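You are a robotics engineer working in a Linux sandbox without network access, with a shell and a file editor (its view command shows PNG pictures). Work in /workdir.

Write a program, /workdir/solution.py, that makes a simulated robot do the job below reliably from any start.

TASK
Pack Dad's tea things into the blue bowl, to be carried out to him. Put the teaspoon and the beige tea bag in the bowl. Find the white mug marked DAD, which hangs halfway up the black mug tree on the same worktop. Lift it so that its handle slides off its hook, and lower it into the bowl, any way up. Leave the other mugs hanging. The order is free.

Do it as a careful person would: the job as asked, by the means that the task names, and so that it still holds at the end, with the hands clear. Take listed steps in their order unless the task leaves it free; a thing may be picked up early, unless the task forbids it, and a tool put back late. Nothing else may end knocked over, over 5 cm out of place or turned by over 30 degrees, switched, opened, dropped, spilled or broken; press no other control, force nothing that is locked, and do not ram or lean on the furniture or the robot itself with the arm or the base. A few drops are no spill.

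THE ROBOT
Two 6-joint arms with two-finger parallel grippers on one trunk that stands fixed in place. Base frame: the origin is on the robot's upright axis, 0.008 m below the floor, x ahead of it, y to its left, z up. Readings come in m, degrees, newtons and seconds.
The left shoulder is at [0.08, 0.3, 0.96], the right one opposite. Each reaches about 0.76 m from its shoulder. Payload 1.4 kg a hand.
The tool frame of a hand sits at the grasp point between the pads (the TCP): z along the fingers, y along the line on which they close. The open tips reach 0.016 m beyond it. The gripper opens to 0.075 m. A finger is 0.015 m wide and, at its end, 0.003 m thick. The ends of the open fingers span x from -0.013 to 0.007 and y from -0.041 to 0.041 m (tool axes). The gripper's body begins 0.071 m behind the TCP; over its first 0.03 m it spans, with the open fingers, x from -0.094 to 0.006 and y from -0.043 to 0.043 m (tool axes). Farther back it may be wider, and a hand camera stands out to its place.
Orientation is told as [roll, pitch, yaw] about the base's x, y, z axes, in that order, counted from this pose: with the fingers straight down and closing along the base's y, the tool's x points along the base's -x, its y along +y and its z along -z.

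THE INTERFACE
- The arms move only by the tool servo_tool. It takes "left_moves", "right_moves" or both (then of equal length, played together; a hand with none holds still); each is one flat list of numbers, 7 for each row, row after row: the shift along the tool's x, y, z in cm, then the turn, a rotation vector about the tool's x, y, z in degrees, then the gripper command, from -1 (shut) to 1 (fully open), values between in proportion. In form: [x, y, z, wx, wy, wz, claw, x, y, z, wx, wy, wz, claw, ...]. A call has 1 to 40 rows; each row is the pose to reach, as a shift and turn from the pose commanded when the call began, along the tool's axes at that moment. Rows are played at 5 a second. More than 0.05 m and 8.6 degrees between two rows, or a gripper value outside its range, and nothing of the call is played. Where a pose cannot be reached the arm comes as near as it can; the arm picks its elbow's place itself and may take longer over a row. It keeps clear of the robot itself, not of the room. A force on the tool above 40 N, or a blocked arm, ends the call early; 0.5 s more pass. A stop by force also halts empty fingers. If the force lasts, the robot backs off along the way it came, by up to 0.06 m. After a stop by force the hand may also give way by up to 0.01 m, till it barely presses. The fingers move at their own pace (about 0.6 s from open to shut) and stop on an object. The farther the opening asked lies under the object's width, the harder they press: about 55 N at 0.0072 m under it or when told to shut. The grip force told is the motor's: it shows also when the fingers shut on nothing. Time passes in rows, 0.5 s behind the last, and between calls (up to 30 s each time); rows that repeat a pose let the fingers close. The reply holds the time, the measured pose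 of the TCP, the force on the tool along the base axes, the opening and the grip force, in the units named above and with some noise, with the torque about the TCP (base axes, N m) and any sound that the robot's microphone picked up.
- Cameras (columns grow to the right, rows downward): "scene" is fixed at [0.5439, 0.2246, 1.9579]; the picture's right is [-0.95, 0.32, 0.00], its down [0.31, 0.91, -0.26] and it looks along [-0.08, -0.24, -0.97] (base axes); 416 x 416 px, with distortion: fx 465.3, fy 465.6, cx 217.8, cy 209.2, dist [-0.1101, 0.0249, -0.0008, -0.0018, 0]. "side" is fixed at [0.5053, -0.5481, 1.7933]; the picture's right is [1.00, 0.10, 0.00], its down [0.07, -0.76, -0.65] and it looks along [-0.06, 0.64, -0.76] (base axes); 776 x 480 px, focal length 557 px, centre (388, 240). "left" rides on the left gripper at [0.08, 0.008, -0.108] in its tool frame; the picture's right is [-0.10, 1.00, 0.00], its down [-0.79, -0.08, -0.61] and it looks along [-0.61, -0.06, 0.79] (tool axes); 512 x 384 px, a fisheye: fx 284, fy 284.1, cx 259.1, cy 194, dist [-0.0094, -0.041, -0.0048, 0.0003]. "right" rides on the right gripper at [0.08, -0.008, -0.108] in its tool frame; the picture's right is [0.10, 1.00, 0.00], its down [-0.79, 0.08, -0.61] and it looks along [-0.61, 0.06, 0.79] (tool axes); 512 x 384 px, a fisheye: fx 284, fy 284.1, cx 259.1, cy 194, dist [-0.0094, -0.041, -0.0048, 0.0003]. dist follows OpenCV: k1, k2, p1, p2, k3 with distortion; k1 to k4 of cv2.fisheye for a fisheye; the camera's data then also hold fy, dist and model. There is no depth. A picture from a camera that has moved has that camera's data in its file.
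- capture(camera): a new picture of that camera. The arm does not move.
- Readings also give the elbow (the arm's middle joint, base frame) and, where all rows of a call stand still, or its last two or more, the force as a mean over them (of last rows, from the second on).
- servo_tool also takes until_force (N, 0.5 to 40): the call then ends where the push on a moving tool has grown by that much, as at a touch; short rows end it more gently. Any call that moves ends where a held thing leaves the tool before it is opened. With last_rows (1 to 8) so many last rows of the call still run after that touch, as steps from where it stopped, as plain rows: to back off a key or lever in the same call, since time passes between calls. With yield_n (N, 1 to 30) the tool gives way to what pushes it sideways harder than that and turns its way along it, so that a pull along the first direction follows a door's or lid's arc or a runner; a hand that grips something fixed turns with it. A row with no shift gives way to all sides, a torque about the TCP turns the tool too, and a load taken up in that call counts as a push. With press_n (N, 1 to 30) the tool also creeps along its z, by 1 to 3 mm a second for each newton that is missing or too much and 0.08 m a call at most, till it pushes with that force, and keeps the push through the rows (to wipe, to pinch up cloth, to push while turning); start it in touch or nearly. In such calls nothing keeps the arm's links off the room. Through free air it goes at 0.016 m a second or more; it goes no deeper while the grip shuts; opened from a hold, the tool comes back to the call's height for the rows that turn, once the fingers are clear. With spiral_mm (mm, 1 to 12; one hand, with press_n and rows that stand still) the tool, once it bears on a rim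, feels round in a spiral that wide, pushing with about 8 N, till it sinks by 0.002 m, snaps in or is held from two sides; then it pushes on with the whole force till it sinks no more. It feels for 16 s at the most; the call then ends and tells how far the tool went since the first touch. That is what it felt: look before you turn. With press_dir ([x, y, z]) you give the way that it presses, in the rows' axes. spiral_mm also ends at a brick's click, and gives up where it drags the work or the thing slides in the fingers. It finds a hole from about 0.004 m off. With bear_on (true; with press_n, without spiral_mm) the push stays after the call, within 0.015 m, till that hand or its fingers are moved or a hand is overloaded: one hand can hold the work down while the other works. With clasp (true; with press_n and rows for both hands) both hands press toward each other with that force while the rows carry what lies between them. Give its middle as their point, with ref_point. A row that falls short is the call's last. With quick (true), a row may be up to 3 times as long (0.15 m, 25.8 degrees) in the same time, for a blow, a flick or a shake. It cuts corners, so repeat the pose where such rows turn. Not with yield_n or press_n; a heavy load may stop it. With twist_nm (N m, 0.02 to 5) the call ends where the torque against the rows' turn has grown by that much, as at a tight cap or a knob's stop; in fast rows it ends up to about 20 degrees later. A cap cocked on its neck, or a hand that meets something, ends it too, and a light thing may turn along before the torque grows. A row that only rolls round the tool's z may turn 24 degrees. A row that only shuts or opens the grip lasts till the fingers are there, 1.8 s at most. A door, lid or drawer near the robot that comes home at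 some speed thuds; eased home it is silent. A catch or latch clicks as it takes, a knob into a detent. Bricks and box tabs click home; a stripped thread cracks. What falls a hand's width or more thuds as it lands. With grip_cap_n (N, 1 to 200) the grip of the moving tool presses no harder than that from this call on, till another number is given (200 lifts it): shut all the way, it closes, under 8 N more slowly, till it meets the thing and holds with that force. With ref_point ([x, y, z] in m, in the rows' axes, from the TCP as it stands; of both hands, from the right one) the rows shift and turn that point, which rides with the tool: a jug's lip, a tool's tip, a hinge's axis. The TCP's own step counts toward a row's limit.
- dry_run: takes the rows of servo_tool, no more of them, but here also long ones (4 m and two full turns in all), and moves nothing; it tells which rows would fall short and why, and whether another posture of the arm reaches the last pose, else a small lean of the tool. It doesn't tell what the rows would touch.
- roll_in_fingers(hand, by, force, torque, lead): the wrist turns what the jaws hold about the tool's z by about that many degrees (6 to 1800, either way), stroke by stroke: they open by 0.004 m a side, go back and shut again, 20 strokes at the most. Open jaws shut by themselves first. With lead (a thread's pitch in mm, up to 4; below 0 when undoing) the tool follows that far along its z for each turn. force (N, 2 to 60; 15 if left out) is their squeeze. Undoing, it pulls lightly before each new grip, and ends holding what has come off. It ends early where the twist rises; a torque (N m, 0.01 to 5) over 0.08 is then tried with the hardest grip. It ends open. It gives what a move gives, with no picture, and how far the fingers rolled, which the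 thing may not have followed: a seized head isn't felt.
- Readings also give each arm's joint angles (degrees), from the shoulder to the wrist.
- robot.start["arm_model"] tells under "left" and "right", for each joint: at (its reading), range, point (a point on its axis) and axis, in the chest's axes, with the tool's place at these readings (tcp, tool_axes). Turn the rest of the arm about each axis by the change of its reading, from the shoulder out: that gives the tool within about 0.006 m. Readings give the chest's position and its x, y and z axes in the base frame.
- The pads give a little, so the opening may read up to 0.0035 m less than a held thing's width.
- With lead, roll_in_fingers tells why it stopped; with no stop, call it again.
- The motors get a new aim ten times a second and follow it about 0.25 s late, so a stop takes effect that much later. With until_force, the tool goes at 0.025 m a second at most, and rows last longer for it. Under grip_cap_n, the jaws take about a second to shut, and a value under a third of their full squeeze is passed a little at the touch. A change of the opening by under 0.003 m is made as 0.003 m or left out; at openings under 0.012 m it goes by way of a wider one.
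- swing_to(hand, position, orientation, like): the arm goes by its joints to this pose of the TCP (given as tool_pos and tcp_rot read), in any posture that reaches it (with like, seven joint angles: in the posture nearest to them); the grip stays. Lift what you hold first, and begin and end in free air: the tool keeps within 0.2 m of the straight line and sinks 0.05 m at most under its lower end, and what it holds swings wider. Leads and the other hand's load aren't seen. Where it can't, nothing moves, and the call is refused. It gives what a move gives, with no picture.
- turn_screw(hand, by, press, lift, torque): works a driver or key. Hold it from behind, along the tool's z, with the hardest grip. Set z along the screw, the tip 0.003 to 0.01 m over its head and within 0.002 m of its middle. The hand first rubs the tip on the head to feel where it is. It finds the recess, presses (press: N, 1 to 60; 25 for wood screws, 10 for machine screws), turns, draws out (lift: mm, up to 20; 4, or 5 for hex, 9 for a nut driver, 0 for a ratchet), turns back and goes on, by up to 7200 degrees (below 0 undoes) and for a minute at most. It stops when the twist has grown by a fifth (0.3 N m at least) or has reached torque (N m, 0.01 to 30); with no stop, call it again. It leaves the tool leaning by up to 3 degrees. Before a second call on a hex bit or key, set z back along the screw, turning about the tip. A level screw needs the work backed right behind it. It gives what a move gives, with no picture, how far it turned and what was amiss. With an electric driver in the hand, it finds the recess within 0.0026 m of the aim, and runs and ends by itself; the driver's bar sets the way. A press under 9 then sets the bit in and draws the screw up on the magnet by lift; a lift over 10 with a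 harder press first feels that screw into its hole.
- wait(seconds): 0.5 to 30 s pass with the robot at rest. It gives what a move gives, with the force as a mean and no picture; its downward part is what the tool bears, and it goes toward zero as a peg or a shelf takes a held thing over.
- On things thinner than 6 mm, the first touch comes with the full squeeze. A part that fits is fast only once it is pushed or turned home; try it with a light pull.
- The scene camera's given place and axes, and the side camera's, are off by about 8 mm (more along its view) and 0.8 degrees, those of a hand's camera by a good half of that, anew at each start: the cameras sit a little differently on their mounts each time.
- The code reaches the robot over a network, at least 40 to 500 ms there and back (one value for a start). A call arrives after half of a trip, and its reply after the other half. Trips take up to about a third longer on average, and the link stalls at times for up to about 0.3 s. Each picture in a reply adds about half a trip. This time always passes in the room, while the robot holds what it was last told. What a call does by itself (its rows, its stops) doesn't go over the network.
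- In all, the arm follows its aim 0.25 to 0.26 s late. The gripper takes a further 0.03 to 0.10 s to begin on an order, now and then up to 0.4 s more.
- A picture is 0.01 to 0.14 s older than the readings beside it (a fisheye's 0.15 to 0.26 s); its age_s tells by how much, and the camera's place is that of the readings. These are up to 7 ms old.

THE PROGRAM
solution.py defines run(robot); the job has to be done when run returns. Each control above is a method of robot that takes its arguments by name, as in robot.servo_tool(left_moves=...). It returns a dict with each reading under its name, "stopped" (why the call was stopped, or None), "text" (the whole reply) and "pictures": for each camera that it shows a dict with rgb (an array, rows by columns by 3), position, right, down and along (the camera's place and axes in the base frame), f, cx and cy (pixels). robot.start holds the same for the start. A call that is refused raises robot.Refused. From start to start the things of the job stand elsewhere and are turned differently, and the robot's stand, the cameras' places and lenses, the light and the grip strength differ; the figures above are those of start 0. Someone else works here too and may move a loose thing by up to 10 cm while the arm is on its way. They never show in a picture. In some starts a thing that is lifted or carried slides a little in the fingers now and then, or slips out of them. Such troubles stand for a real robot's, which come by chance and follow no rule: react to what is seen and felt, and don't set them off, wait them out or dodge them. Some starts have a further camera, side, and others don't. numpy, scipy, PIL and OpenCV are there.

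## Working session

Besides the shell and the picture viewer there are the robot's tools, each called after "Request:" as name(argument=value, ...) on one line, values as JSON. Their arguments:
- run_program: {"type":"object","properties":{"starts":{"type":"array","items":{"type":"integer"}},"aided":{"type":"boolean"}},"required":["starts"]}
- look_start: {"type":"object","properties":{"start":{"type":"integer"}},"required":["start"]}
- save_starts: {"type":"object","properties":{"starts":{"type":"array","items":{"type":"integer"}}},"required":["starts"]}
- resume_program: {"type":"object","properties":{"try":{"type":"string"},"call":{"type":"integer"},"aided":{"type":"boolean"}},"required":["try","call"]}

Start 0 reads:
time_s: 0.0
left_tool_pos: [0.308, 0.3006, 0.8855]
left_tcp_rot: [0.4, -0.6, -0.4]
left_wrist_force: [0.3, -0.1, 0.8]
left_wrist_torque: [0.0, -0.02, 0.0]
left_width: 0.0749
left_gripper_force: 0.0
left_joint angles: [0.2, 7.8, 0.0, 118.2, 53.4, 90.4, -0.3]
left_elbow: [0.116, 0.2999, 1.222]
right_tool_pos: [0.306, -0.2999, 0.8845]
right_tcp_rot: [0.3, -0.2, 0.1]
right_wrist_force: [0.5, 0.7, -0.2]
right_wrist_torque: [0.02, -0.02, -0.04]
right_width: 0.0749
right_gripper_force: 0.1
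right_joint angles: [-0.1, 7.8, 0.0, 118.4, 53.5, 89.7, -0.3]
right_elbow: [0.1159, -0.2999, 1.2219]
chest position: [-0.0001, -0.0002, 0.9599]
chest axes: [[1.0, 0.0, 0.0], [0.0, 1.0, 0.0], [0.0, 0.0, 1.0]]
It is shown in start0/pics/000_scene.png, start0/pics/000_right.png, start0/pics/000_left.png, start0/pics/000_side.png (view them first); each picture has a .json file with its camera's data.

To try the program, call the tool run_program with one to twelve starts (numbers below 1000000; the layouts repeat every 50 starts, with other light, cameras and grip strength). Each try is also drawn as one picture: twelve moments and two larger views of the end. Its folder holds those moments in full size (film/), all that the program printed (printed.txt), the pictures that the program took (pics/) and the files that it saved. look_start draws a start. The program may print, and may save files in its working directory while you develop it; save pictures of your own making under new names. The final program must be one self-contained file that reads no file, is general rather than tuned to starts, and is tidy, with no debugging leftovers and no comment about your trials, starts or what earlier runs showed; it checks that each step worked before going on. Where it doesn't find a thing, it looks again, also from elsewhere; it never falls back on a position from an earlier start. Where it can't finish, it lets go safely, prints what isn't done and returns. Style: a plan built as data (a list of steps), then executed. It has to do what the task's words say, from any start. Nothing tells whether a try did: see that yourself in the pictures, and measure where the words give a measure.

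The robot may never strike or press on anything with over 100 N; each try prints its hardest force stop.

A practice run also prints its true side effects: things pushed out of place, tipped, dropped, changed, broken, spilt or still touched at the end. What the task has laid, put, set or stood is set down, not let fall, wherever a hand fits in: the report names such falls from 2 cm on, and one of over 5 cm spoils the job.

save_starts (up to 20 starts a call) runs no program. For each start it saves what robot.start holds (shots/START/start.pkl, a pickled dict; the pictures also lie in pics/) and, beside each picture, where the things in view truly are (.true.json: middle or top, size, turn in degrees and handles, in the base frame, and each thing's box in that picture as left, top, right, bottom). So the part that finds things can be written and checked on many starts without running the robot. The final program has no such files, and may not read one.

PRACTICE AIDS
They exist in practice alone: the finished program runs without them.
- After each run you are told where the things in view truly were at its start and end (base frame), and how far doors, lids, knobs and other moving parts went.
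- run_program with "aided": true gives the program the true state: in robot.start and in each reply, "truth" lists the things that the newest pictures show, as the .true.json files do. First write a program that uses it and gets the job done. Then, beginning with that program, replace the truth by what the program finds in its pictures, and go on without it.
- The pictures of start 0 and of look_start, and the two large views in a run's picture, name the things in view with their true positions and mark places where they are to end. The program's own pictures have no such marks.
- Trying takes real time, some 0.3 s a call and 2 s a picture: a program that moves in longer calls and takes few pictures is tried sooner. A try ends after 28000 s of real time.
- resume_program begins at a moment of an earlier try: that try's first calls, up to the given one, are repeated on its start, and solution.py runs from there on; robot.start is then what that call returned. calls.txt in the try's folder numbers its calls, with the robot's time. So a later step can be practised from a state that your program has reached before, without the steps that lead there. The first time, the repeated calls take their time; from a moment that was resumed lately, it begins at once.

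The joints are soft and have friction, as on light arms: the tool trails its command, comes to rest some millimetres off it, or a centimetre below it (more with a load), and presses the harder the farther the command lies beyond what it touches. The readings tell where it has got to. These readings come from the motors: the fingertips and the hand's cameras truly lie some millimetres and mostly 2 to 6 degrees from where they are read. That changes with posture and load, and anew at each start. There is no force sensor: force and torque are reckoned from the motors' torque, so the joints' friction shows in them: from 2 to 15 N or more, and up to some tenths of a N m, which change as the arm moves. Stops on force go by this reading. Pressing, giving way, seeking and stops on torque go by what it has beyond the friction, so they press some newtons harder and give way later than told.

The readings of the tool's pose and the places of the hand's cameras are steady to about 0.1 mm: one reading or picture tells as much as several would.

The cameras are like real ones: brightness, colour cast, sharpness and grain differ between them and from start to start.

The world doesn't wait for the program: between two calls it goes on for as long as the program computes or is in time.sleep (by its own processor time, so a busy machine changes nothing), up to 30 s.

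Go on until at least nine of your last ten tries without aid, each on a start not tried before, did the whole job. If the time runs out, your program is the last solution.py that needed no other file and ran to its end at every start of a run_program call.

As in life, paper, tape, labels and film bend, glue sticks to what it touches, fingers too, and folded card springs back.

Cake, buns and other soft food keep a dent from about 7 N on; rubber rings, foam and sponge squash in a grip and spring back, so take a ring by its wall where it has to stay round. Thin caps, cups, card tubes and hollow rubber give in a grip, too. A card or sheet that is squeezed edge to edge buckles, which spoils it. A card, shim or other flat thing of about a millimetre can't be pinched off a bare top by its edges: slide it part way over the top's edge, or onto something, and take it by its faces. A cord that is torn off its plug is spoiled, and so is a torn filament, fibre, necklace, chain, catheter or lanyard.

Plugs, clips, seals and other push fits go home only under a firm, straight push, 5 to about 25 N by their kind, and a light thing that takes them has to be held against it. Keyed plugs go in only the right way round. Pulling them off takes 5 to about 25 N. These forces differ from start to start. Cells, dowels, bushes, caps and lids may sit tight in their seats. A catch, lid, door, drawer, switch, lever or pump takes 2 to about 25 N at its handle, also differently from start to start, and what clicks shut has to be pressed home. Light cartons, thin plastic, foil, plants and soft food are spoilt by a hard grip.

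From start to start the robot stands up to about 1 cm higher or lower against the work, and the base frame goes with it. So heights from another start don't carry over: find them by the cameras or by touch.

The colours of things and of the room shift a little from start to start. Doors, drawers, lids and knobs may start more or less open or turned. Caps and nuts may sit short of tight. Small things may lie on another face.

```bash
cd /workdir; ls -laR . | head -50; cat start0/pics/*.json; nproc; python3 -c "import cv2, scipy, numpy; print(cv2.__version__, scipy.__version__, numpy.__version__)"; pip list 2>/dev/null
```

```text
.:
total 16
drwxr-xr-x  4 agent agent 4096 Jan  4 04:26 .
drwxr-xr-x 22 root  root  4096 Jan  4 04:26 ..
drwxr-xr-x  2 agent agent 4096 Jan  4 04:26 pics
drwxr-xr-x  3 agent agent 4096 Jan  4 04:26 start0

./pics:
total 8
drwxr-xr-x 2 agent agent 4096 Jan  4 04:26 .
drwxr-xr-x 4 agent agent 4096 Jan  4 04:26 ..

./start0:
total 12
drwxr-xr-x 3 agent agent 4096 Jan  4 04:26 .
drwxr-xr-x 4 agent agent 4096 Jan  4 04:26 ..
drwxr-xr-x 2 agent agent 4096 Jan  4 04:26 pics

./start0/pics:
total 1316
drwxr-xr-x 2 agent agent   4096 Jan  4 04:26 .
drwxr-xr-x 3 agent agent   4096 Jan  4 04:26 ..
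-rw-r--r-- 1 agent agent    276 Jan  1  1970 000_left.json
-rw-r--r-- 1 agent agent 286622 Jan  1  1970 000_left.png
-rw-r--r-- 1 agent agent    273 Jan  1  1970 000_right.json
-rw-r--r-- 1 agent agent 295954 Jan  1  1970 000_right.png
-rw-r--r-- 1 agent agent    276 Jan  1  1970 000_scene.json
-rw-r--r-- 1 agent agent 254382 Jan  1  1970 000_scene.png
-rw-r--r-- 1 agent agent    198 Jan  1  1970 000_side.json
-rw-r--r-- 1 agent agent 477564 Jan  1  1970 000_side.png
{"position": [0.2283, 0.3082, 0.9931], "right": [0.1064, 0.9943, 0.0095], "down": [0.7792, -0.0893, 0.6204], "along": [0.6177, -0.0587, -0.7842], "f": 284.0, "cx": 259.1, "cy": 194.0, "fy": 284.1, "dist": [-0.0094, -0.041, -0.0048, 0.0003], "model": "fisheye", "age_s": 0.193}{"position": [0.2253, -0.309, 0.9923], "right": [-0.0985, 0.9951, 0.006], "down": [0.7839, 0.0739, 0.6164], "along": [0.613, 0.0654, -0.7874], "f": 284.0, "cx": 259.1, "cy": 194.0, "fy": 284.1, "dist": [-0.0094, -0.041, -0.0048, 0.0003], "model": "fisheye", "age_s": 0.192}{"position": [0.5439, 0.2246, 1.9579], "right": [-0.9466, 0.3224, 0.0], "down": [0.3115, 0.9149, -0.2567], "along": [-0.0828, -0.243, -0.9665], "f": 465.3, "cx": 217.8, "cy": 209.2, "fy": 465.6, "dist": [-0.1101, 0.0249, -0.0008, -0.0018, 0], "model": "radial", "age_s": 0.04}{"position": [0.5053, -0.5481, 1.7933], "right": [0.9952, 0.0978, 0.0], "down": [0.0747, -0.7595, -0.6462], "along": [-0.0632, 0.6431, -0.7632], "f": 557.3, "cx": 388.0, "cy": 240.0, "age_s": 0.102}2
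4.12.0 1.16.1 2.3.5
```

View /workdir/start0/pics/000_scene.png

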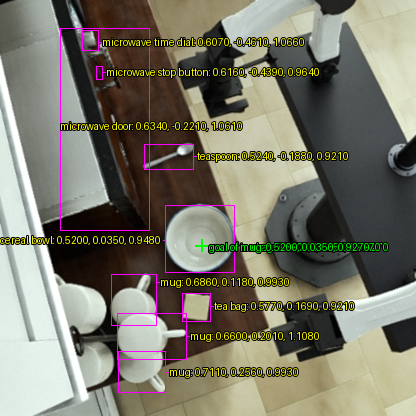

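View /workdir/start0/pics/000_side.png

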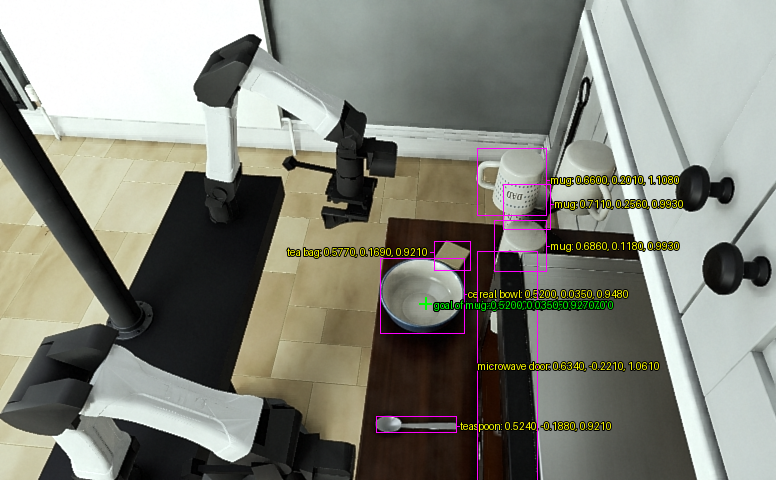

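View /workdir/start0/pics/000_left.png

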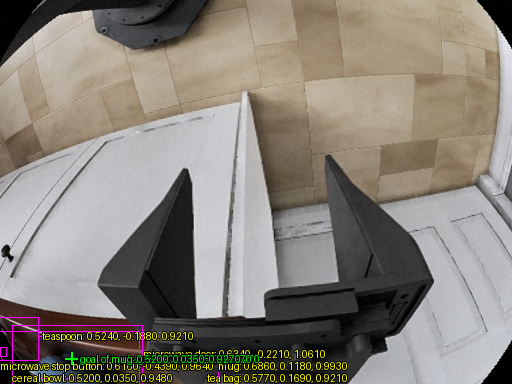

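View /workdir/start0/pics/000_right.png

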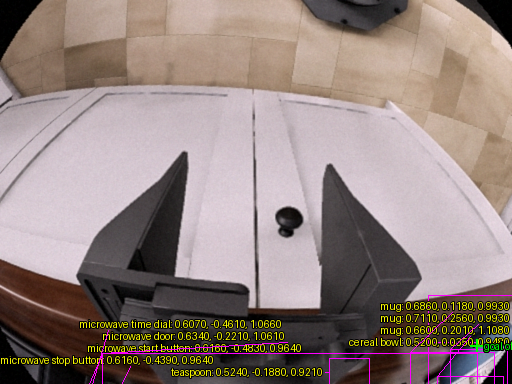

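Request:
save_starts(starts=[0,1,2,3,4,5,6,7,8,9,10,11,12,13,14,15,16,17,18,19])

```text
shots/0: start.pkl, pics/000_scene.true.json, pics/000_right.true.json, pics/000_left.true.json, pics/000_side.true.json
shots/1: start.pkl, pics/000_scene.true.json, pics/000_right.true.json, pics/000_left.true.json, pics/000_side.true.json
shots/2: start.pkl, pics/000_scene.true.json, pics/000_right.true.json, pics/000_left.true.json, pics/000_side.true.json
shots/3: start.pkl, pics/000_scene.true.json, pics/000_right.true.json, pics/000_left.true.json, pics/000_side.true.json
shots/4: start.pkl, pics/000_scene.true.json, pics/000_right.true.json, pics/000_left.true.json, pics/000_side.true.json
shots/5: start.pkl, pics/000_scene.true.json, pics/000_right.true.json, pics/000_left.true.json, pics/000_side.true.json
shots/6: start.pkl, pics/000_scene.true.json, pics/000_right.true.json, pics/000_left.true.json, pics/000_side.true.json
shots/7: start.pkl, pics/000_scene.true.json, pics/000_right.true.json, pics/000_left.true.json, pics/000_side.true.json
shots/8: start.pkl, pics/000_scene.true.json, pics/000_right.true.json, pics/000_left.true.json, pics/000_side.true.json
shots/9: start.pkl, pics/000_scene.true.json, pics/000_right.true.json, pics/000_left.true.json, pics/000_side.true.json
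shots/10: start.pkl, pics/000_scene.true.json, pics/000_right.true.json, pics/000_left.true.json, pics/000_side.true.json
shots/11: start.pkl, pics/000_scene.true.json, pics/000_right.true.json, pics/000_left.true.json, pics/000_side.true.json
shots/12: start.pkl, pics/000_scene.true.json, pics/000_right.true.json, pics/000_left.true.json, pics/000_side.true.json
shots/13: start.pkl, pics/000_scene.true.json, pics/000_right.true.json, pics/000_left.true.json, pics/000_side.true.json
shots/14: start.pkl, pics/000_scene.true.json, pics/000_right.true.json, pics/000_left.true.json, pics/000_side.true.json
shots/15: start.pkl, pics/000_scene.true.json, pics/000_right.true.json, pics/000_left.true.json, pics/000_side.true.json
shots/16: start.pkl, pics/000_scene.true.json, pics/000_right.true.json, pics/000_left.true.json, pics/000_side.true.json
shots/17: start.pkl, pics/000_scene.true.json, pics/000_right.true.json, pics/000_left.true.json, pics/000_side.true.json
shots/18: start.pkl, pics/000_scene.true.json, pics/000_right.true.json, pics/000_left.true.json, pics/000_side.true.json
shots/19: start.pkl, pics/000_scene.true.json, pics/000_right.true.json, pics/000_left.true.json, pics/000_side.true.json
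```

```bash
cd /workdir; ls -R shots/0 shots/1; cat shots/0/pics/000_scene.true.json; echo; cat shots/0/pics/000_side.true.json; python3 -c "
import pickle
d=pickle.load(open('shots/0/start.pkl','rb'))
for k,v in d.items():
    if k=='pictures':
        for c,p in v.items(): print(c,{a:(b if a!='rgb' else b.shape) for a,b in p.items()})
    else: print(k,repr(v))
"
```

```text
shots/0:
pics
start.pkl

shots/0/pics:
000_left.json
000_left.png
000_left.true.json
000_right.json
000_right.png
000_right.true.json
000_scene.json
000_scene.png
000_scene.true.json
000_side.json
000_side.png
000_side.true.json

shots/1:
pics
start.pkl

shots/1/pics:
000_left.json
000_left.png
000_left.true.json
000_right.json
000_right.png
000_right.true.json
000_scene.json
000_scene.png
000_scene.true.json
000_side.json
000_side.png
000_side.true.json
{"time_s": 0.0, "things": [{"name": "teaspoon", "centre": [0.524, -0.188, 0.921], "size": [0.128, 0.022, 0.007], "yaw": -176.0, "tilt": 0, "foot_top_z": [0.917, 0.924], "box": [144, 144, 193, 169]}, {"name": "cereal bowl", "centre": [0.52, 0.035, 0.948], "size": [0.15, 0.146, 0.061], "yaw": -3.0, "tilt": 0, "foot_top_z": [0.917, 0.979], "box": [165, 205, 234, 272]}, {"name": "tea bag", "centre": [0.577, 0.169, 0.921], "size": [0.055, 0.055, 0.007], "yaw": 64.0, "tilt": 0, "foot_top_z": [0.917, 0.924], "box": [182, 293, 210, 321]}, {"name": "mug", "centre": [0.66, 0.201, 1.108], "size": [0.117, 0.078, 0.092], "yaw": 165.0, "tilt": 180, "foot_top_z": [1.062, 1.154], "handles": [[0.61, 0.215, 1.102]], "box": [117, 313, 186, 359]}, {"name": "microwave stop button", "centre": [0.616, -0.439, 0.964], "handles": [[0.614, -0.439, 0.964]], "moves": "slides", "axis": [1.0, -0.01, 0.0], "now": -0.0, "shut_open": [0.0, 0.002], "box": [96, 66, 102, 79]}, {"name":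 "microwave start button", "centre": [0.616, -0.483, 0.964], "handles": [[0.614, -0.483, 0.964]], "moves": "slides", "axis": [1.0, -0.01, 0.0], "now": -0.0, "shut_open": [0.0, 0.002]}, {"name": "microwave door", "centre": [0.634, -0.221, 1.061], "handles": [[0.581, -0.376, 1.061]], "moves": "turns", "axis": [0.0, 0.0, -1.0], "pivot": [0.621, -0.039, 1.055], "now": 0.0, "shut_open": [0.0, 100.0], "box": [60, 28, 149, 230]}, {"name": "microwave time dial", "centre": [0.607, -0.461, 1.066], "handles": [[0.604, -0.461, 1.066]], "moves": "turns", "axis": [1.0, -0.01, 0.0], "pivot": [0.618, -0.461, 1.066], "now": 0.0, "shut_open": [0.0, 330.0], "box": [82, 30, 98, 50]}, {"name": "mug", "centre": [0.711, 0.256, 0.993], "size": [0.117, 0.078, 0.092], "yaw": 110.0, "tilt": 180, "foot_top_z": [0.947, 1.039], "handles": [[0.693, 0.304, 0.987]], "box": [118, 351, 165, 392]}, {"name": "mug", "centre": [0.686, 0.118, 0.993], "size": [0.117, 0.078, 0.092], "yaw": -130.0, "tilt": 180, "foot_top_z": [0.947, 1.039], "handles": [[0.652, 0.079, 0.987]], "box": [111, 274, 156, 325]}]}
{"time_s": 0.0, "things": [{"name": "teaspoon", "centre": [0.524, -0.188, 0.921], "size": [0.128, 0.022, 0.007], "yaw": -176.0, "tilt": 0, "foot_top_z": [0.917, 0.924], "box": [376, 416, 456, 432]}, {"name": "cereal bowl", "centre": [0.52, 0.035, 0.948], "size": [0.15, 0.146, 0.061], "yaw": -3.0, "tilt": 0, "foot_top_z": [0.917, 0.979], "box": [380, 258, 464, 333]}, {"name": "tea bag", "centre": [0.577, 0.169, 0.921], "size": [0.055, 0.055, 0.007], "yaw": 64.0, "tilt": 0, "foot_top_z": [0.917, 0.924], "box": [434, 241, 470, 270]}, {"name": "mug", "centre": [0.66, 0.201, 1.108], "size": [0.117, 0.078, 0.092], "yaw": 165.0, "tilt": 180, "foot_top_z": [1.062, 1.154], "handles": [[0.61, 0.215, 1.102]], "box": [477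, 148, 546, 215]}, {"name": "microwave stop button", "centre": [0.616, -0.439, 0.964], "handles": [[0.614, -0.439, 0.964]], "moves": "slides", "axis": [1.0, -0.01, 0.0], "now": -0.0, "shut_open": [0.0, 0.002]}, {"name": "microwave start button", "centre": [0.616, -0.483, 0.964], "handles": [[0.614, -0.483, 0.964]], "moves": "slides", "axis": [1.0, -0.01, 0.0], "now": -0.0, "shut_open": [0.0, 0.002]}, {"name": "microwave door", "centre": [0.634, -0.221, 1.061], "handles": [[0.581, -0.376, 1.061]], "moves": "turns", "axis": [0.0, 0.0, -1.0], "pivot": [0.621, -0.039, 1.055], "now": 0.0, "shut_open": [0.0, 100.0], "box": [477, 251, 537, 480]}, {"name": "microwave time dial", "centre": [0.607, -0.461, 1.066], "handles": [[0.604, -0.461, 1.066]], "moves": "turns", "axis": [1.0, -0.01, 0.0], "pivot": [0.618, -0.461, 1.066], "now": 0.0, "shut_open": [0.0, 330.0]}, {"name": "mug", "centre": [0.711, 0.256, 0.993], "size": [0.117, 0.078, 0.092], "yaw": 110.0, "tilt": 180, "foot_top_z": [0.947, 1.039], "handles": [[0.693, 0.304, 0.987]], "box": [503, 184, 550, 229]}, {"name": "mug", "centre": [0.686, 0.118, 0.993], "size": [0.117, 0.078, 0.092], "yaw": -130.0, "tilt": 180, "foot_top_z": [0.947, 1.039], "handles": [[0.652, 0.079, 0.987]], "box": [494, 220, 546, 271]}]}stopped None
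text 'time_s: 0.0\nleft_tool_pos: [0.308, 0.3006, 0.8855]\nleft_tcp_rot: [0.4, -0.6, -0.4]\nleft_wrist_force: [0.3, -0.1, 0.8]\nleft_wrist_torque: [0.0, -0.02, 0.0]\nleft_width: 0.0749\nleft_gripper_force: 0.0\nleft_joint angles: [0.2, 7.8, 0.0, 118.2, 53.4, 90.4, -0.3]\nleft_elbow: [0.116, 0.2999, 1.222]\nright_tool_pos: [0.306, -0.2999, 0.8845]\nright_tcp_rot: [0.3, -0.2, 0.1]\nright_wrist_force: [0.5, 0.7, -0.2]\nright_wrist_torque: [0.02, -0.02, -0.04]\nright_width: 0.0749\nright_gripper_force: 0.1\nright_joint angles: [-0.1, 7.8, 0.0, 118.4, 53.5, 89.7, -0.3]\nright_elbow: [0.1159, -0.2999, 1.2219]\nchest position: [-0.0001, -0.0002, 0.9599]\nchest axes: [[1.0, 0.0, 0.0], [0.0, 1.0, 0.0], [0.0, 0.0, 1.0]]'
time_s 0.0
left_tool_pos [0.308, 0.3006, 0.8855]
left_tcp_rot [0.4, -0.6, -0.4]
left_wrist_force [0.3, -0.1, 0.8]
left_wrist_torque [0.0, -0.02, 0.0]
left_width 0.0749
left_gripper_force 0.0
left_joint angles [0.2, 7.8, 0.0, 118.2, 53.4, 90.4, -0.3]
left_elbow [0.116, 0.2999, 1.222]
right_tool_pos [0.306, -0.2999, 0.8845]
right_tcp_rot [0.3, -0.2, 0.1]
right_wrist_force [0.5, 0.7, -0.2]
right_wrist_torque [0.02, -0.02, -0.04]
right_width 0.0749
right_gripper_force 0.1
right_joint angles [-0.1, 7.8, 0.0, 118.4, 53.5, 89.7, -0.3]
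right_elbow [0.1159, -0.2999, 1.2219]
chest position [-0.0001, -0.0002, 0.9599]
chest axes [[1.0, 0.0, 0.0], [0.0, 1.0, 0.0], [0.0, 0.0, 1.0]]
scene {'position': array([0.5439, 0.2246, 1.9579]), 'right': array([-0.9466,  0.3224,  0.    ]), 'down': array([ 0.3115,  0.9149, -0.2567]), 'along': array([-0.0828, -0.243 , -0.9665]), 'f': 465.3, 'cx': 217.8, 'cy': 209.2, 'fy': 465.6, 'dist': array([-0.1101,  0.0249, -0.0008, -0.0018,  0.    ]), 'model': 'radial', 'age_s': 0.04, 'rgb': (416, 416, 3)}
right {'position': array([ 0.2253, -0.309 ,  0.9923]), 'right': array([-0.0985,  0.9951,  0.006 ]), 'down': array([0.7839, 0.0739, 0.6164]), 'along': array([ 0.613 ,  0.0654, -0.7874]), 'f': 284.0, 'cx': 259.1, 'cy': 194.0, 'fy': 284.1, 'dist': array([-0.0094, -0.041 , -0.0048,  0.0003]), 'model': 'fisheye', 'age_s': 0.192, 'rgb': (384, 512, 3)}
left {'position': array([0.2283, 0.3082, 0.9931]), 'right': array([0.1064, 0.9943, 0.0095]), 'down': array([ 0.7792, -0.0893,  0.6204]), 'along': array([ 0.6177, -0.0587, -0.7842]), 'f': 284.0, 'cx': 259.1, 'cy': 194.0, 'fy': 284.1, 'dist': array([-0.0094, -0.041 , -0.0048,  0.0003]), 'model': 'fisheye', 'age_s': 0.193, 'rgb': (384, 512, 3)}
side {'position': array([ 0.5053, -0.5481,  1.7933]), 'right': array([0.9952, 0.0978, 0.    ]), 'down': array([ 0.0747, -0.7595, -0.6462]), 'along': array([-0.0632,  0.6431, -0.7632]), 'f': 557.3, 'cx': 388.0, 'cy': 240.0, 'age_s': 0.102, 'rgb': (480, 776, 3)}
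arm_model {'left': {'at': [0.17, 7.8, 0.0, 118.18, 53.38, 90.38, -0.26], 'range': [[-148.0, 173.0], [-88.0, 118.0], [0.0, 0.0], [2.0, 175.0], [-88.0, 88.0], [2.0, 178.0], [-118.0, 118.0]], 'point': [[0.06, 0.3, -0.0409], [0.08, 0.2999, 0.0], [0.08, 0.2999, 0.0], [0.1158, 0.2998, 0.2616], [0.3493, 0.2991, 0.1661], [0.3896, 0.299, 0.0926], [0.3505, 0.2994, 0.0568]], 'axis': [[0.0, 0.0, -1.0], [0.003, 1.0, 0.0], [0.0, 0.0, 0.0], [0.003, 1.0, 0.0], [0.003, 1.0, 0.0], [0.9999, -0.003, 0.011], [-0.011, -0.0067, 0.9999]], 'slides': [False, False, False, False, False, False, False], 'tcp': [0.308, 0.3006, -0.0746], 'tool_axes': [[-0.9999, 0.0075, -0.0109], [0.0075, 1.0, 0.0067], [0.011, 0.0067, -0.9999]]}, 'right': {'at': [-0.15, 7.84, 0.0, 118.44, 53.48, 89.71, -0.29], 'range': [[-148.0, 173.0], [-88.0, 118.0], [0.0, 0.0], [2.0, 175.0], [-88.0, 88.0], [2.0, 178.0], [-118.0, 118.0]], 'point': [[0.06, -0.3, -0.0409], [0.08, -0.3, 0.0], [0.08, -0.3, 0.0], [0.116, -0.3001, 0.2615], [0.349, -0.3007, 0.1649], [0.3888, -0.3009, 0.0911], [0.3495, -0.3006, 0.0556]], 'axis': [[0.0, 0.0, 1.0], [0.0026, 1.0, 0.0], [0.0, 0.0, 0.0], [0.0026, 1.0, 0.0], [0.0026, 1.0, 0.0], [-1.0, 0.0026, -0.0042], [0.0042, 0.0051, -1.0]], 'slides': [False, False, False, False, False, False, False], 'tcp': [0.306, -0.3, -0.0755], 'tool_axes': [[-1.0, -0.0024, -0.0042], [-0.0025, 1.0, 0.0051], [0.0042, 0.0051, -1.0]]}}
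```

Request:
save_starts(starts=[20,21,22,23,24,25,26,27,28,29,30,31,32,33,34,35,36,37,38,39])

```text
shots/20: start.pkl, pics/000_scene.true.json, pics/000_right.true.json, pics/000_left.true.json, pics/000_side.true.json
shots/21: start.pkl, pics/000_scene.true.json, pics/000_right.true.json, pics/000_left.true.json, pics/000_side.true.json
shots/22: start.pkl, pics/000_scene.true.json, pics/000_right.true.json, pics/000_left.true.json, pics/000_side.true.json
shots/23: start.pkl, pics/000_scene.true.json, pics/000_right.true.json, pics/000_left.true.json, pics/000_side.true.json
shots/24: start.pkl, pics/000_scene.true.json, pics/000_right.true.json, pics/000_left.true.json, pics/000_side.true.json
shots/25: start.pkl, pics/000_scene.true.json, pics/000_right.true.json, pics/000_left.true.json, pics/000_side.true.json
shots/26: start.pkl, pics/000_scene.true.json, pics/000_right.true.json, pics/000_left.true.json, pics/000_side.true.json
shots/27: start.pkl, pics/000_scene.true.json, pics/000_right.true.json, pics/000_left.true.json, pics/000_side.true.json
shots/28: start.pkl, pics/000_scene.true.json, pics/000_right.true.json, pics/000_left.true.json, pics/000_side.true.json
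shots/29: start.pkl, pics/000_scene.true.json, pics/000_right.true.json, pics/000_left.true.json, pics/000_side.true.json
shots/30: start.pkl, pics/000_scene.true.json, pics/000_right.true.json, pics/000_left.true.json, pics/000_side.true.json
shots/31: start.pkl, pics/000_scene.true.json, pics/000_right.true.json, pics/000_left.true.json, pics/000_side.true.json
shots/32: start.pkl, pics/000_scene.true.json, pics/000_right.true.json, pics/000_left.true.json, pics/000_side.true.json
shots/33: start.pkl, pics/000_scene.true.json, pics/000_right.true.json, pics/000_left.true.json, pics/000_side.true.json
shots/34: start.pkl, pics/000_scene.true.json, pics/000_right.true.json, pics/000_left.true.json, pics/000_side.true.json
shots/35: start.pkl, pics/000_scene.true.json, pics/000_right.true.json, pics/000_left.true.json, pics/000_side.true.json
shots/36: start.pkl, pics/000_scene.true.json, pics/000_right.true.json, pics/000_left.true.json, pics/000_side.true.json
shots/37: start.pkl, pics/000_scene.true.json, pics/000_right.true.json, pics/000_left.true.json, pics/000_side.true.json
shots/38: start.pkl, pics/000_scene.true.json, pics/000_right.true.json, pics/000_left.true.json, pics/000_side.true.json
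shots/39: start.pkl, pics/000_scene.true.json, pics/000_right.true.json, pics/000_left.true.json, pics/000_side.true.json
```

```bash
cd /workdir; mkdir -p dev; cat > dev/common.py <<'E'
import pickle, json, numpy as np, cv2, os
def load(s):
    d=pickle.load(open(f'/workdir/shots/{s}/start.pkl','rb'))
    th={}
    things=[]
    for c in ['scene','side','left','right']:
        f=f'/workdir/shots/{s}/pics/000_{c}.true.json'
        if os.path.exists(f):
            for t in json.load(open(f))['things']:
                k=(t['name'],tuple(t['centre']))
                if k not in th: th[k]=t; things.append(t)
    return d,things
E
python3 - <<'E'
import sys; sys.path.insert(0,'dev')
from common import *
for s in range(40):
    d,th=load(s)
    print(s,list(d['pictures']), d['pictures']['scene']['position'], d['pictures']['scene']['rgb'].shape, d['chest position'])
    for t in th:
        if 'microwave' in t['name'] and 'door' not in t['name']: continue
        print('    ',t['name'],t['centre'],t.get('size'),t.get('yaw'),t.get('tilt'),t.get('foot_top_z'),t.get('handles',''))
    if s==9: break
for k in range(2):
    ims=[load(s)[0]['pictures']['scene']['rgb'] for s in range(k*20,k*20+20)]
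    cv2.imwrite(f'dev/scene{k}.png',np.vstack([np.hstack(ims[i*5:i*5+5]) for i in range(4)])[...,::-1])
E
```

```text
0 ['scene', 'right', 'left', 'side'] [0.5439 0.2246 1.9579] (416, 416, 3) [-0.0001, -0.0002, 0.9599]
     teaspoon [0.524, -0.188, 0.921] [0.128, 0.022, 0.007] -176.0 0 [0.917, 0.924] 
     cereal bowl [0.52, 0.035, 0.948] [0.15, 0.146, 0.061] -3.0 0 [0.917, 0.979] 
     tea bag [0.577, 0.169, 0.921] [0.055, 0.055, 0.007] 64.0 0 [0.917, 0.924] 
     mug [0.66, 0.201, 1.108] [0.117, 0.078, 0.092] 165.0 180 [1.062, 1.154] [[0.61, 0.215, 1.102]]
     microwave door [0.634, -0.221, 1.061] None None None None [[0.581, -0.376, 1.061]]
     mug [0.711, 0.256, 0.993] [0.117, 0.078, 0.092] 110.0 180 [0.947, 1.039] [[0.693, 0.304, 0.987]]
     mug [0.686, 0.118, 0.993] [0.117, 0.078, 0.092] -130.0 180 [0.947, 1.039] [[0.652, 0.079, 0.987]]
1 ['scene', 'right', 'left', 'side'] [0.5681 0.1017 1.9743] (416, 416, 3) [-0.0, 0.0001, 0.9599]
     teaspoon [0.499, -0.119, 0.919] [0.128, 0.022, 0.007] 111.0 0 [0.916, 0.923] 
     cereal bowl [0.531, 0.07, 0.947] [0.15, 0.146, 0.061] 76.0 0 [0.916, 0.977] 
     tea bag [0.6, 0.222, 0.919] [0.055, 0.055, 0.007] 119.0 0 [0.916, 0.923] 
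     mug [0.668, 0.215, 1.107] [0.117, 0.078, 0.092] 169.0 180 [1.061, 1.153] [[0.617, 0.224, 1.101]]
     microwave door [0.675, -0.194, 1.06] None None None None [[0.636, -0.353, 1.06]]
     mug [0.713, 0.274, 0.992] [0.117, 0.078, 0.092] 114.0 180 [0.946, 1.038] [[0.692, 0.32, 0.986]]
     mug [0.7, 0.135, 0.992] [0.117, 0.078, 0.092] -126.0 180 [0.946, 1.038] [[0.67, 0.093, 0.986]]
2 ['scene', 'right', 'left', 'side'] [0.7872 0.1699 1.9097] (416, 416, 3) [-0.0, 0.0002, 0.9599]
     teaspoon [0.54, -0.278, 0.912] [0.128, 0.022, 0.007] 104.0 0 [0.909, 0.916] 
     cereal bowl [0.547, -0.117, 0.939] [0.15, 0.146, 0.061] 86.0 0 [0.909, 0.97] 
     tea bag [0.562, 0.04, 0.912] [0.055, 0.055, 0.007] -153.0 0 [0.909, 0.916] 
     mug [0.68, 0.022, 1.1] [0.117, 0.078, 0.092] 164.0 180 [1.054, 1.146] [[0.631, 0.036, 1.093]]
     microwave door [0.65, -0.423, 1.052] None None None None [[0.595, -0.577, 1.052]]
     pan cupboard door [0.497, -0.222, 0.508] None None None None [[0.461, -0.445, 0.744]]
     mug [0.705, -0.061, 0.985] [0.117, 0.078, 0.092] -131.0 180 [0.939, 1.031] [[0.671, -0.099, 0.978]]
     mug [0.731, 0.077, 0.985] [0.117, 0.078, 0.092] 109.0 180 [0.939, 1.031] [[0.714, 0.125, 0.978]]
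3 ['scene', 'right', 'left', 'side'] [0.5856 0.1813 1.9777] (416, 416, 3) [-0.0, 0.0001, 0.9601]
     teaspoon [0.564, -0.183, 0.909] [0.128, 0.022, 0.007] 44.0 0 [0.906, 0.913] 
     cereal bowl [0.583, -0.009, 0.936] [0.15, 0.146, 0.061] -112.0 0 [0.906, 0.967] 
     tea bag [0.595, 0.21, 0.909] [0.055, 0.055, 0.007] 160.0 0 [0.906, 0.913] 
     mug [0.748, 0.122, 1.097] [0.117, 0.078, 0.092] 159.0 180 [1.051, 1.143] [[0.7, 0.141, 1.09]]
     microwave door [0.651, -0.244, 1.049] None None None None [[0.583, -0.393, 1.049]]
     mug [0.804, 0.172, 0.982] [0.117, 0.078, 0.092] 104.0 180 [0.936, 1.028] [[0.792, 0.222, 0.975]]
4 ['scene', 'right', 'left', 'side'] [0.5359 0.1387 2.0651] (416, 416, 3) [0.0, -0.0001, 0.9599]
     teaspoon [0.519, -0.276, 0.916] [0.128, 0.022, 0.007] 8.0 0 [0.913, 0.92] 
     cereal bowl [0.558, -0.073, 0.943] [0.15, 0.146, 0.061] -89.0 0 [0.913, 0.974] 
     tea bag [0.568, 0.069, 0.916] [0.055, 0.055, 0.007] -106.0 0 [0.913, 0.92] 
     mug [0.688, 0.051, 1.104] [0.117, 0.078, 0.092] 166.0 180 [1.058, 1.15] [[0.638, 0.063, 1.097]]
     mug [0.736, 0.107, 0.989] [0.117, 0.078, 0.092] 111.0 180 [0.943, 1.035] [[0.718, 0.155, 0.982]]
     microwave door [0.674, -0.366, 1.056] None None None None [[0.626, -0.523, 1.056]]
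5 ['scene', 'right', 'left', 'side'] [0.5632 0.13   1.9596] (416, 416, 3) [0.0002, -0.0001, 0.9601]
     teaspoon [0.513, -0.127, 0.917] [0.128, 0.022, 0.007] 170.0 0 [0.913, 0.92] 
     cereal bowl [0.505, 0.034, 0.944] [0.15, 0.146, 0.061] 12.0 0 [0.913, 0.975] 
     tea bag [0.615, 0.182, 0.917] [0.055, 0.055, 0.007] -143.0 0 [0.913, 0.92] 
     mug [0.673, 0.142, 1.104] [0.117, 0.078, 0.092] 158.0 180 [1.058, 1.15] [[0.625, 0.161, 1.098]]
     microwave door [0.601, -0.26, 1.057] None None None None [[0.531, -0.408, 1.057]]
     mug [0.729, 0.19, 0.989] [0.117, 0.078, 0.092] 103.0 180 [0.943, 1.035] [[0.718, 0.24, 0.983]]
     mug [0.689, 0.057, 0.989] [0.117, 0.078, 0.092] -137.0 180 [0.943, 1.035] [[0.652, 0.021, 0.983]]
     mug tree [0.747, 0.112, 1.121] [0.15, 0.151, 0.414] -97.0 0 [0.913, 1.328] 
6 ['scene', 'right', 'left', 'side'] [0.5631 0.1739 1.9609] (416, 416, 3) [0.0001, 0.0001, 0.96]
     teaspoon [0.553, -0.146, 0.909] [0.128, 0.022, 0.007] -41.0 0 [0.905, 0.912] 
     cereal bowl [0.563, 0.117, 0.936] [0.15, 0.146, 0.061] -160.0 0 [0.905, 0.967] 
     tea bag [0.642, 0.281, 0.909] [0.055, 0.055, 0.007] 86.0 0 [0.905, 0.912] 
     mug [0.704, 0.27, 1.096] [0.117, 0.078, 0.092] 168.0 180 [1.05, 1.142] [[0.653, 0.281, 1.09]]
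     microwave door [0.701, -0.164, 1.049] None None None None [[0.656, -0.322, 1.049]]
     mug [0.734, 0.189, 0.981] [0.117, 0.078, 0.092] -127.0 180 [0.935, 1.027] [[0.703, 0.148, 0.975]]
     mug [0.751, 0.327, 0.981] [0.117, 0.078, 0.092] 113.0 180 [0.935, 1.027] [[0.731, 0.375, 0.975]]
     mug tree [0.782, 0.253, 1.113] [0.15, 0.151, 0.414] -87.0 0 [0.905, 1.32] 
7 ['scene', 'right', 'left', 'side'] [ 0.5856 -0.0614  1.9605] (416, 416, 3) [-0.0001, -0.0001, 0.9599]
     teaspoon [0.599, -0.217, 0.91] [0.128, 0.022, 0.007] 152.0 0 [0.906, 0.913] 
     cereal bowl [0.552, -0.061, 0.937] [0.15, 0.146, 0.061] -89.0 0 [0.906, 0.967] 
     tea bag [0.6, 0.072, 0.91] [0.055, 0.055, 0.007] -95.0 0 [0.906, 0.913] 
     mug [0.681, 0.063, 1.097] [0.117, 0.078, 0.092] 166.0 180 [1.051, 1.143] [[0.631, 0.075, 1.091]]
     microwave door [0.668, -0.389, 1.05] None None None None [[0.619, -0.545, 1.05]]
     mug [0.73, 0.119, 0.982] [0.117, 0.078, 0.092] 111.0 180 [0.936, 1.028] [[0.711, 0.167, 0.976]]
     pan cupboard door [0.508, -0.194, 0.505] None None None None [[0.48, -0.418, 0.741]]
     mug [0.709, -0.019, 0.982] [0.117, 0.078, 0.092] -129.0 180 [0.936, 1.028] [[0.677, -0.059, 0.976]]
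     mug tree [0.759, 0.044, 1.113] [0.15, 0.151, 0.414] -89.0 0 [0.906, 1.321] 
8 ['scene', 'right', 'left', 'side'] [0.5853 0.0852 1.9752] (416, 416, 3) [-0.0, -0.0001, 0.96]
     teaspoon [0.561, -0.171, 0.917] [0.128, 0.022, 0.007] -115.0 0 [0.913, 0.92] 
     cereal bowl [0.597, 0.013, 0.944] [0.15, 0.146, 0.061] 34.0 0 [0.913, 0.974] 
     tea bag [0.544, 0.193, 0.917] [0.055, 0.055, 0.007] -38.0 0 [0.913, 0.92] 
     mug [0.764, 0.174, 1.104] [0.117, 0.078, 0.092] 163.0 180 [1.058, 1.15] [[0.715, 0.189, 1.098]]
     microwave door [0.677, -0.198, 1.057] None None None None [[0.62, -0.351, 1.057]]
     mug [0.816, 0.228, 0.989] [0.117, 0.078, 0.092] 108.0 180 [0.943, 1.035] [[0.8, 0.276, 0.983]]
     bakeware cupboard door [0.512, -0.515, 0.512] None None None None [[0.472, -0.737, 0.748]]
9 ['scene', 'right', 'left', 'side'] [0.5679 0.1309 1.959 ] (416, 416, 3) [-0.0, 0.0001, 0.9601]
     teaspoon [0.569, -0.266, 0.907] [0.128, 0.022, 0.007] 140.0 0 [0.903, 0.91] 
     cereal bowl [0.568, -0.062, 0.934] [0.15, 0.146, 0.061] 145.0 0 [0.903, 0.964] 
     tea bag [0.554, 0.163, 0.907] [0.055, 0.055, 0.007] 57.0 0 [0.903, 0.91] 
     mug [0.742, 0.135, 1.094] [0.117, 0.078, 0.092] 161.0 180 [1.048, 1.14] [[0.693, 0.152, 1.088]]
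     microwave door [0.659, -0.235, 1.047] None None None None [[0.596, -0.386, 1.047]]
     mug [0.796, 0.187, 0.979] [0.117, 0.078, 0.092] 106.0 180 [0.933, 1.025] [[0.781, 0.236, 0.973]]
```

View /workdir/dev/scene0.png

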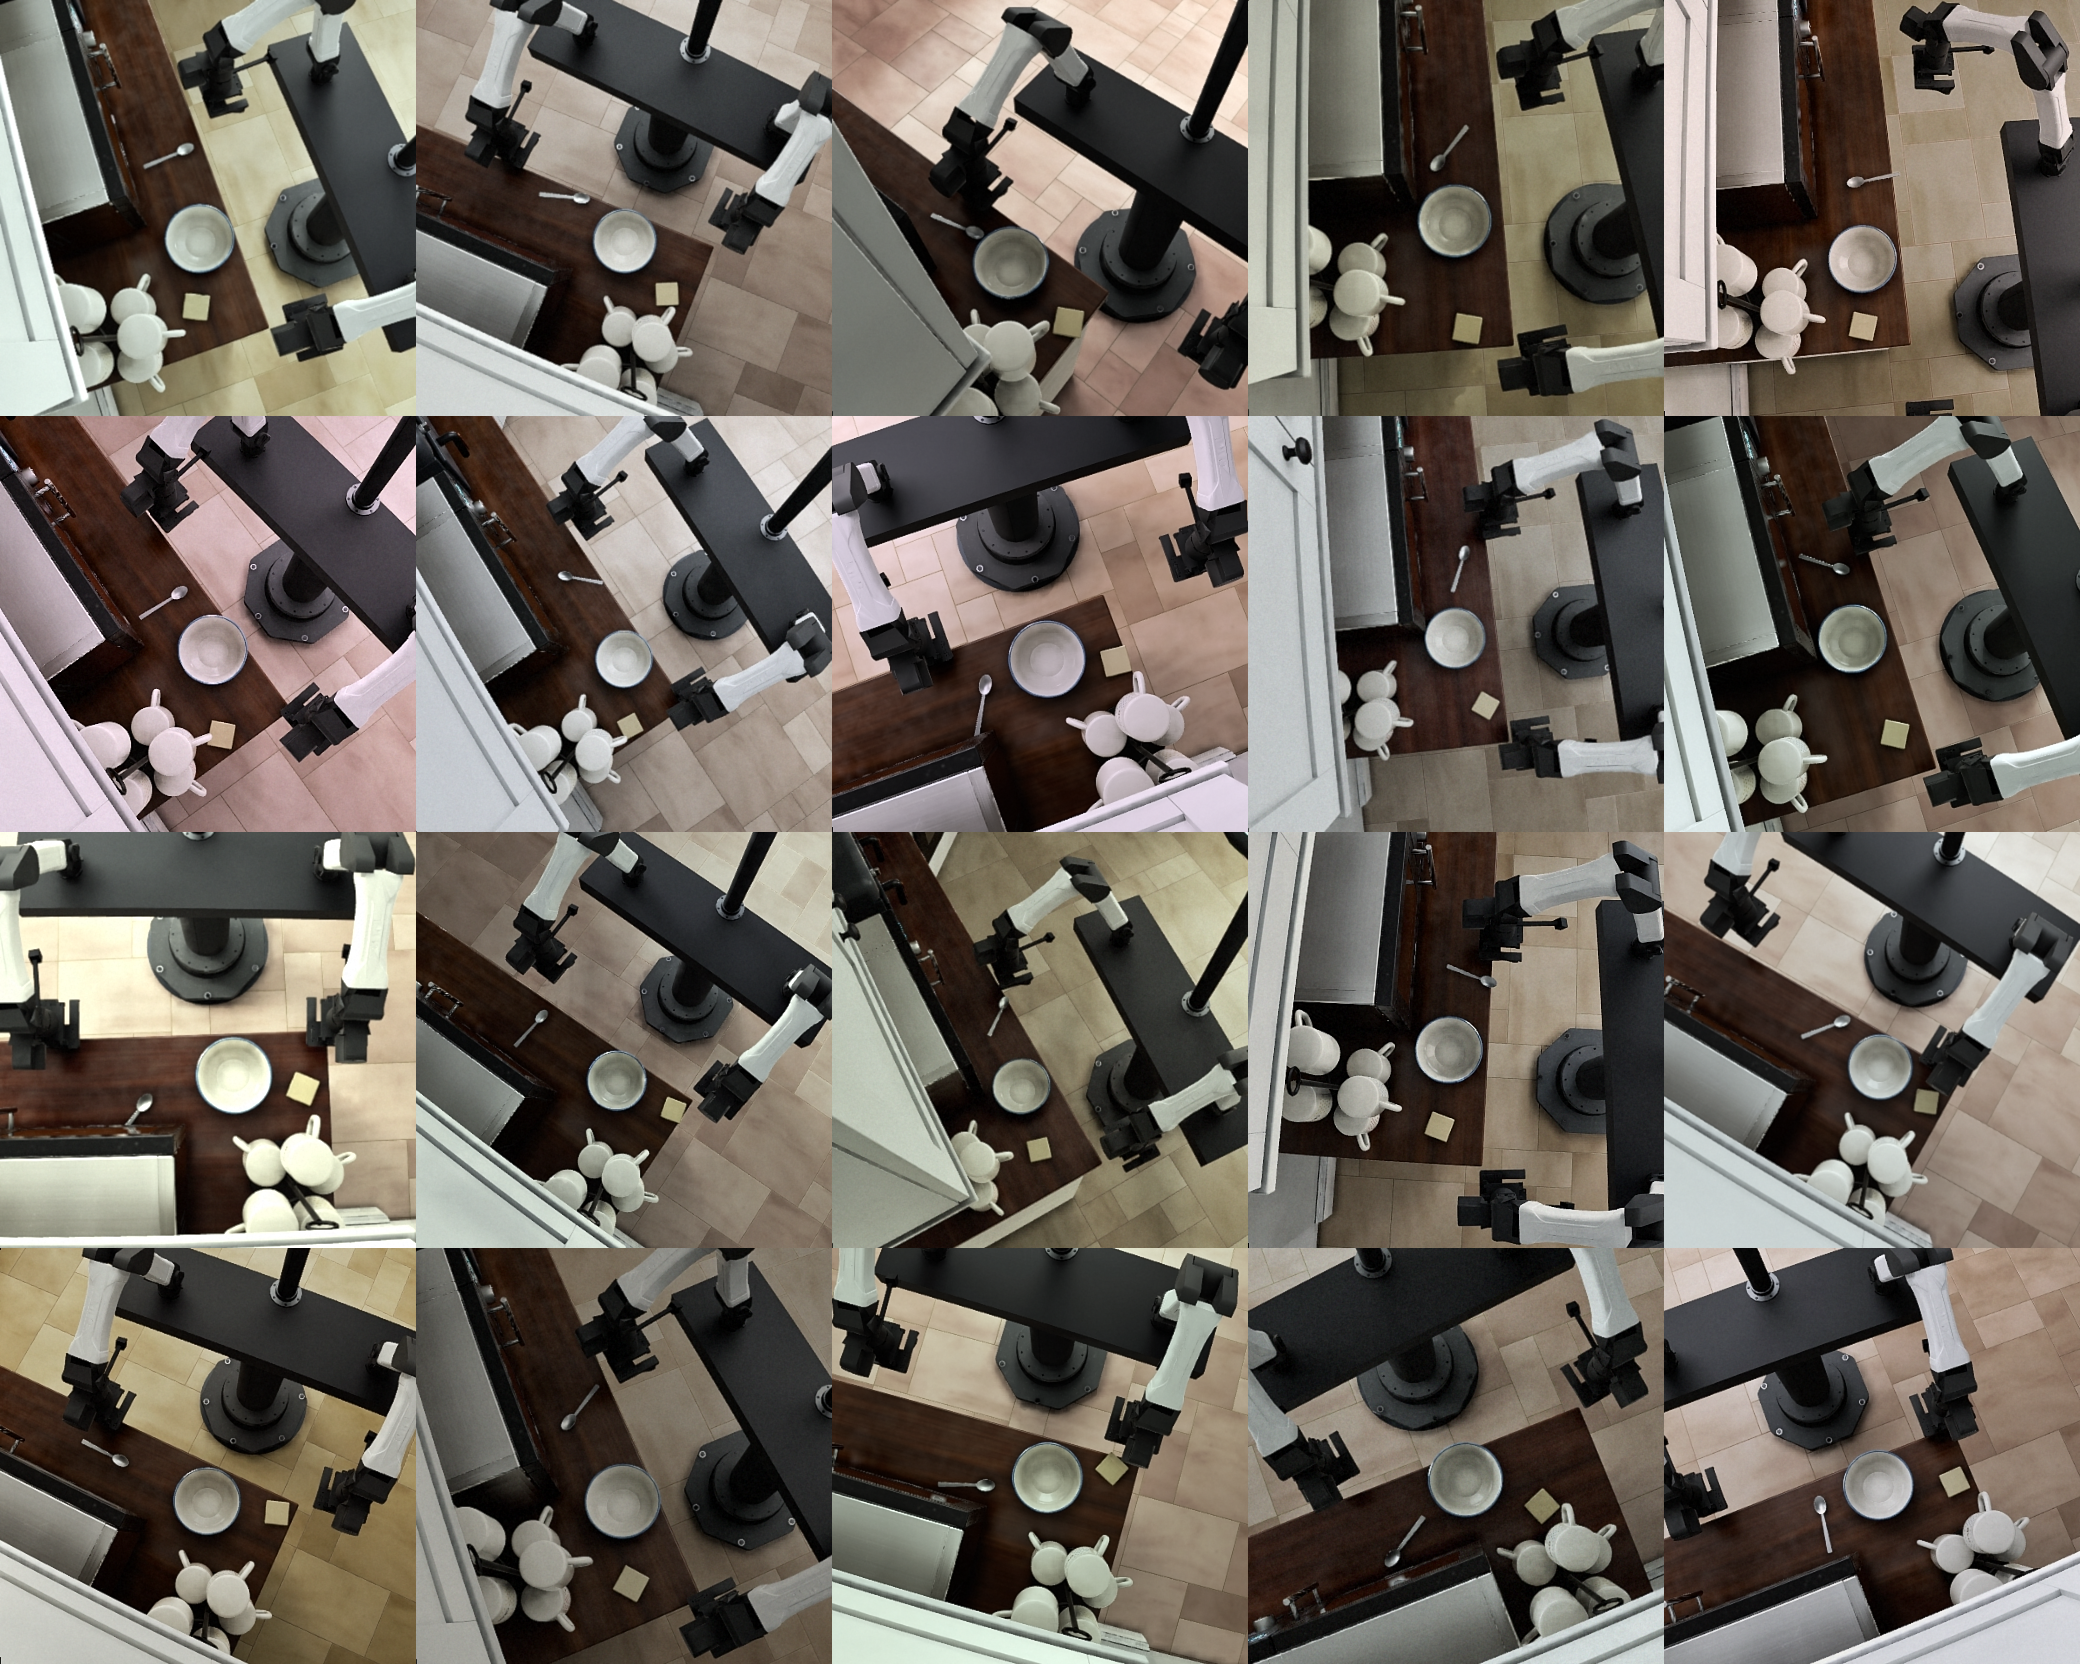

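```bash
cd /workdir; python3 - <<'E'
import sys; sys.path.insert(0,'dev')
from common import *
ims=[]
for s in range(12):
    d,th=load(s)
    p=d['pictures']['side']; print(s,p['position'],p['along'],p['rgb'].shape,p['f'])
    ims.append(cv2.resize(p['rgb'],(776,480)))
cv2.imwrite('dev/side0.png',np.vstack([np.hstack(ims[i*3:i*3+3]) for i in range(4)])[...,::-1])
print([ 'side' in load(s)[0]['pictures'] for s in range(40)])
E
```

```text
0 [ 0.5053 -0.5481  1.7933] [-0.0632  0.6431 -0.7632] (480, 776, 3) 557.3
1 [0.097  0.7265 2.013 ] [ 0.2917 -0.5077 -0.8106] (480, 776, 3) 659.4
2 [0.2084 0.6217 1.5909] [ 0.2993 -0.7072 -0.6406] (480, 776, 3) 472.8
3 [ 0.3027 -0.5398  1.7872] [ 0.2513  0.6271 -0.7373] (480, 776, 3) 579.3
4 [0.5908 0.7244 1.6056] [-0.0742 -0.8258 -0.559 ] (480, 776, 3) 659.4
5 [ 0.227  -0.4394  1.8177] [ 0.2785  0.5778 -0.7672] (480, 776, 3) 610.4
6 [0.2597 0.625  1.6438] [ 0.3354 -0.605  -0.7221] (480, 776, 3) 566.7
7 [0.4833 0.6124 1.7025] [ 0.0406 -0.7195 -0.6934] (480, 776, 3) 659.4
8 [0.6009 0.719  1.5845] [-0.0586 -0.802  -0.5944] (480, 776, 3) 659.4
9 [0.7267 0.7697 2.0143] [-0.1648 -0.6246 -0.7634] (480, 776, 3) 659.4
10 [ 0.1148 -0.6246  2.0496] [ 0.2954  0.5359 -0.7909] (480, 776, 3) 604.7
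11 [ 0.1995 -0.6821  2.047 ] [ 0.2501  0.5673 -0.7846] (480, 776, 3) 599.2
[True, True, True, True, True, True, True, True, True, True, True, True, True, True, True, True, True, True, True, True, True, True, True, True, True, True, True, True, True, True, True, True, True, True, True, True, True, True, True, True]
```

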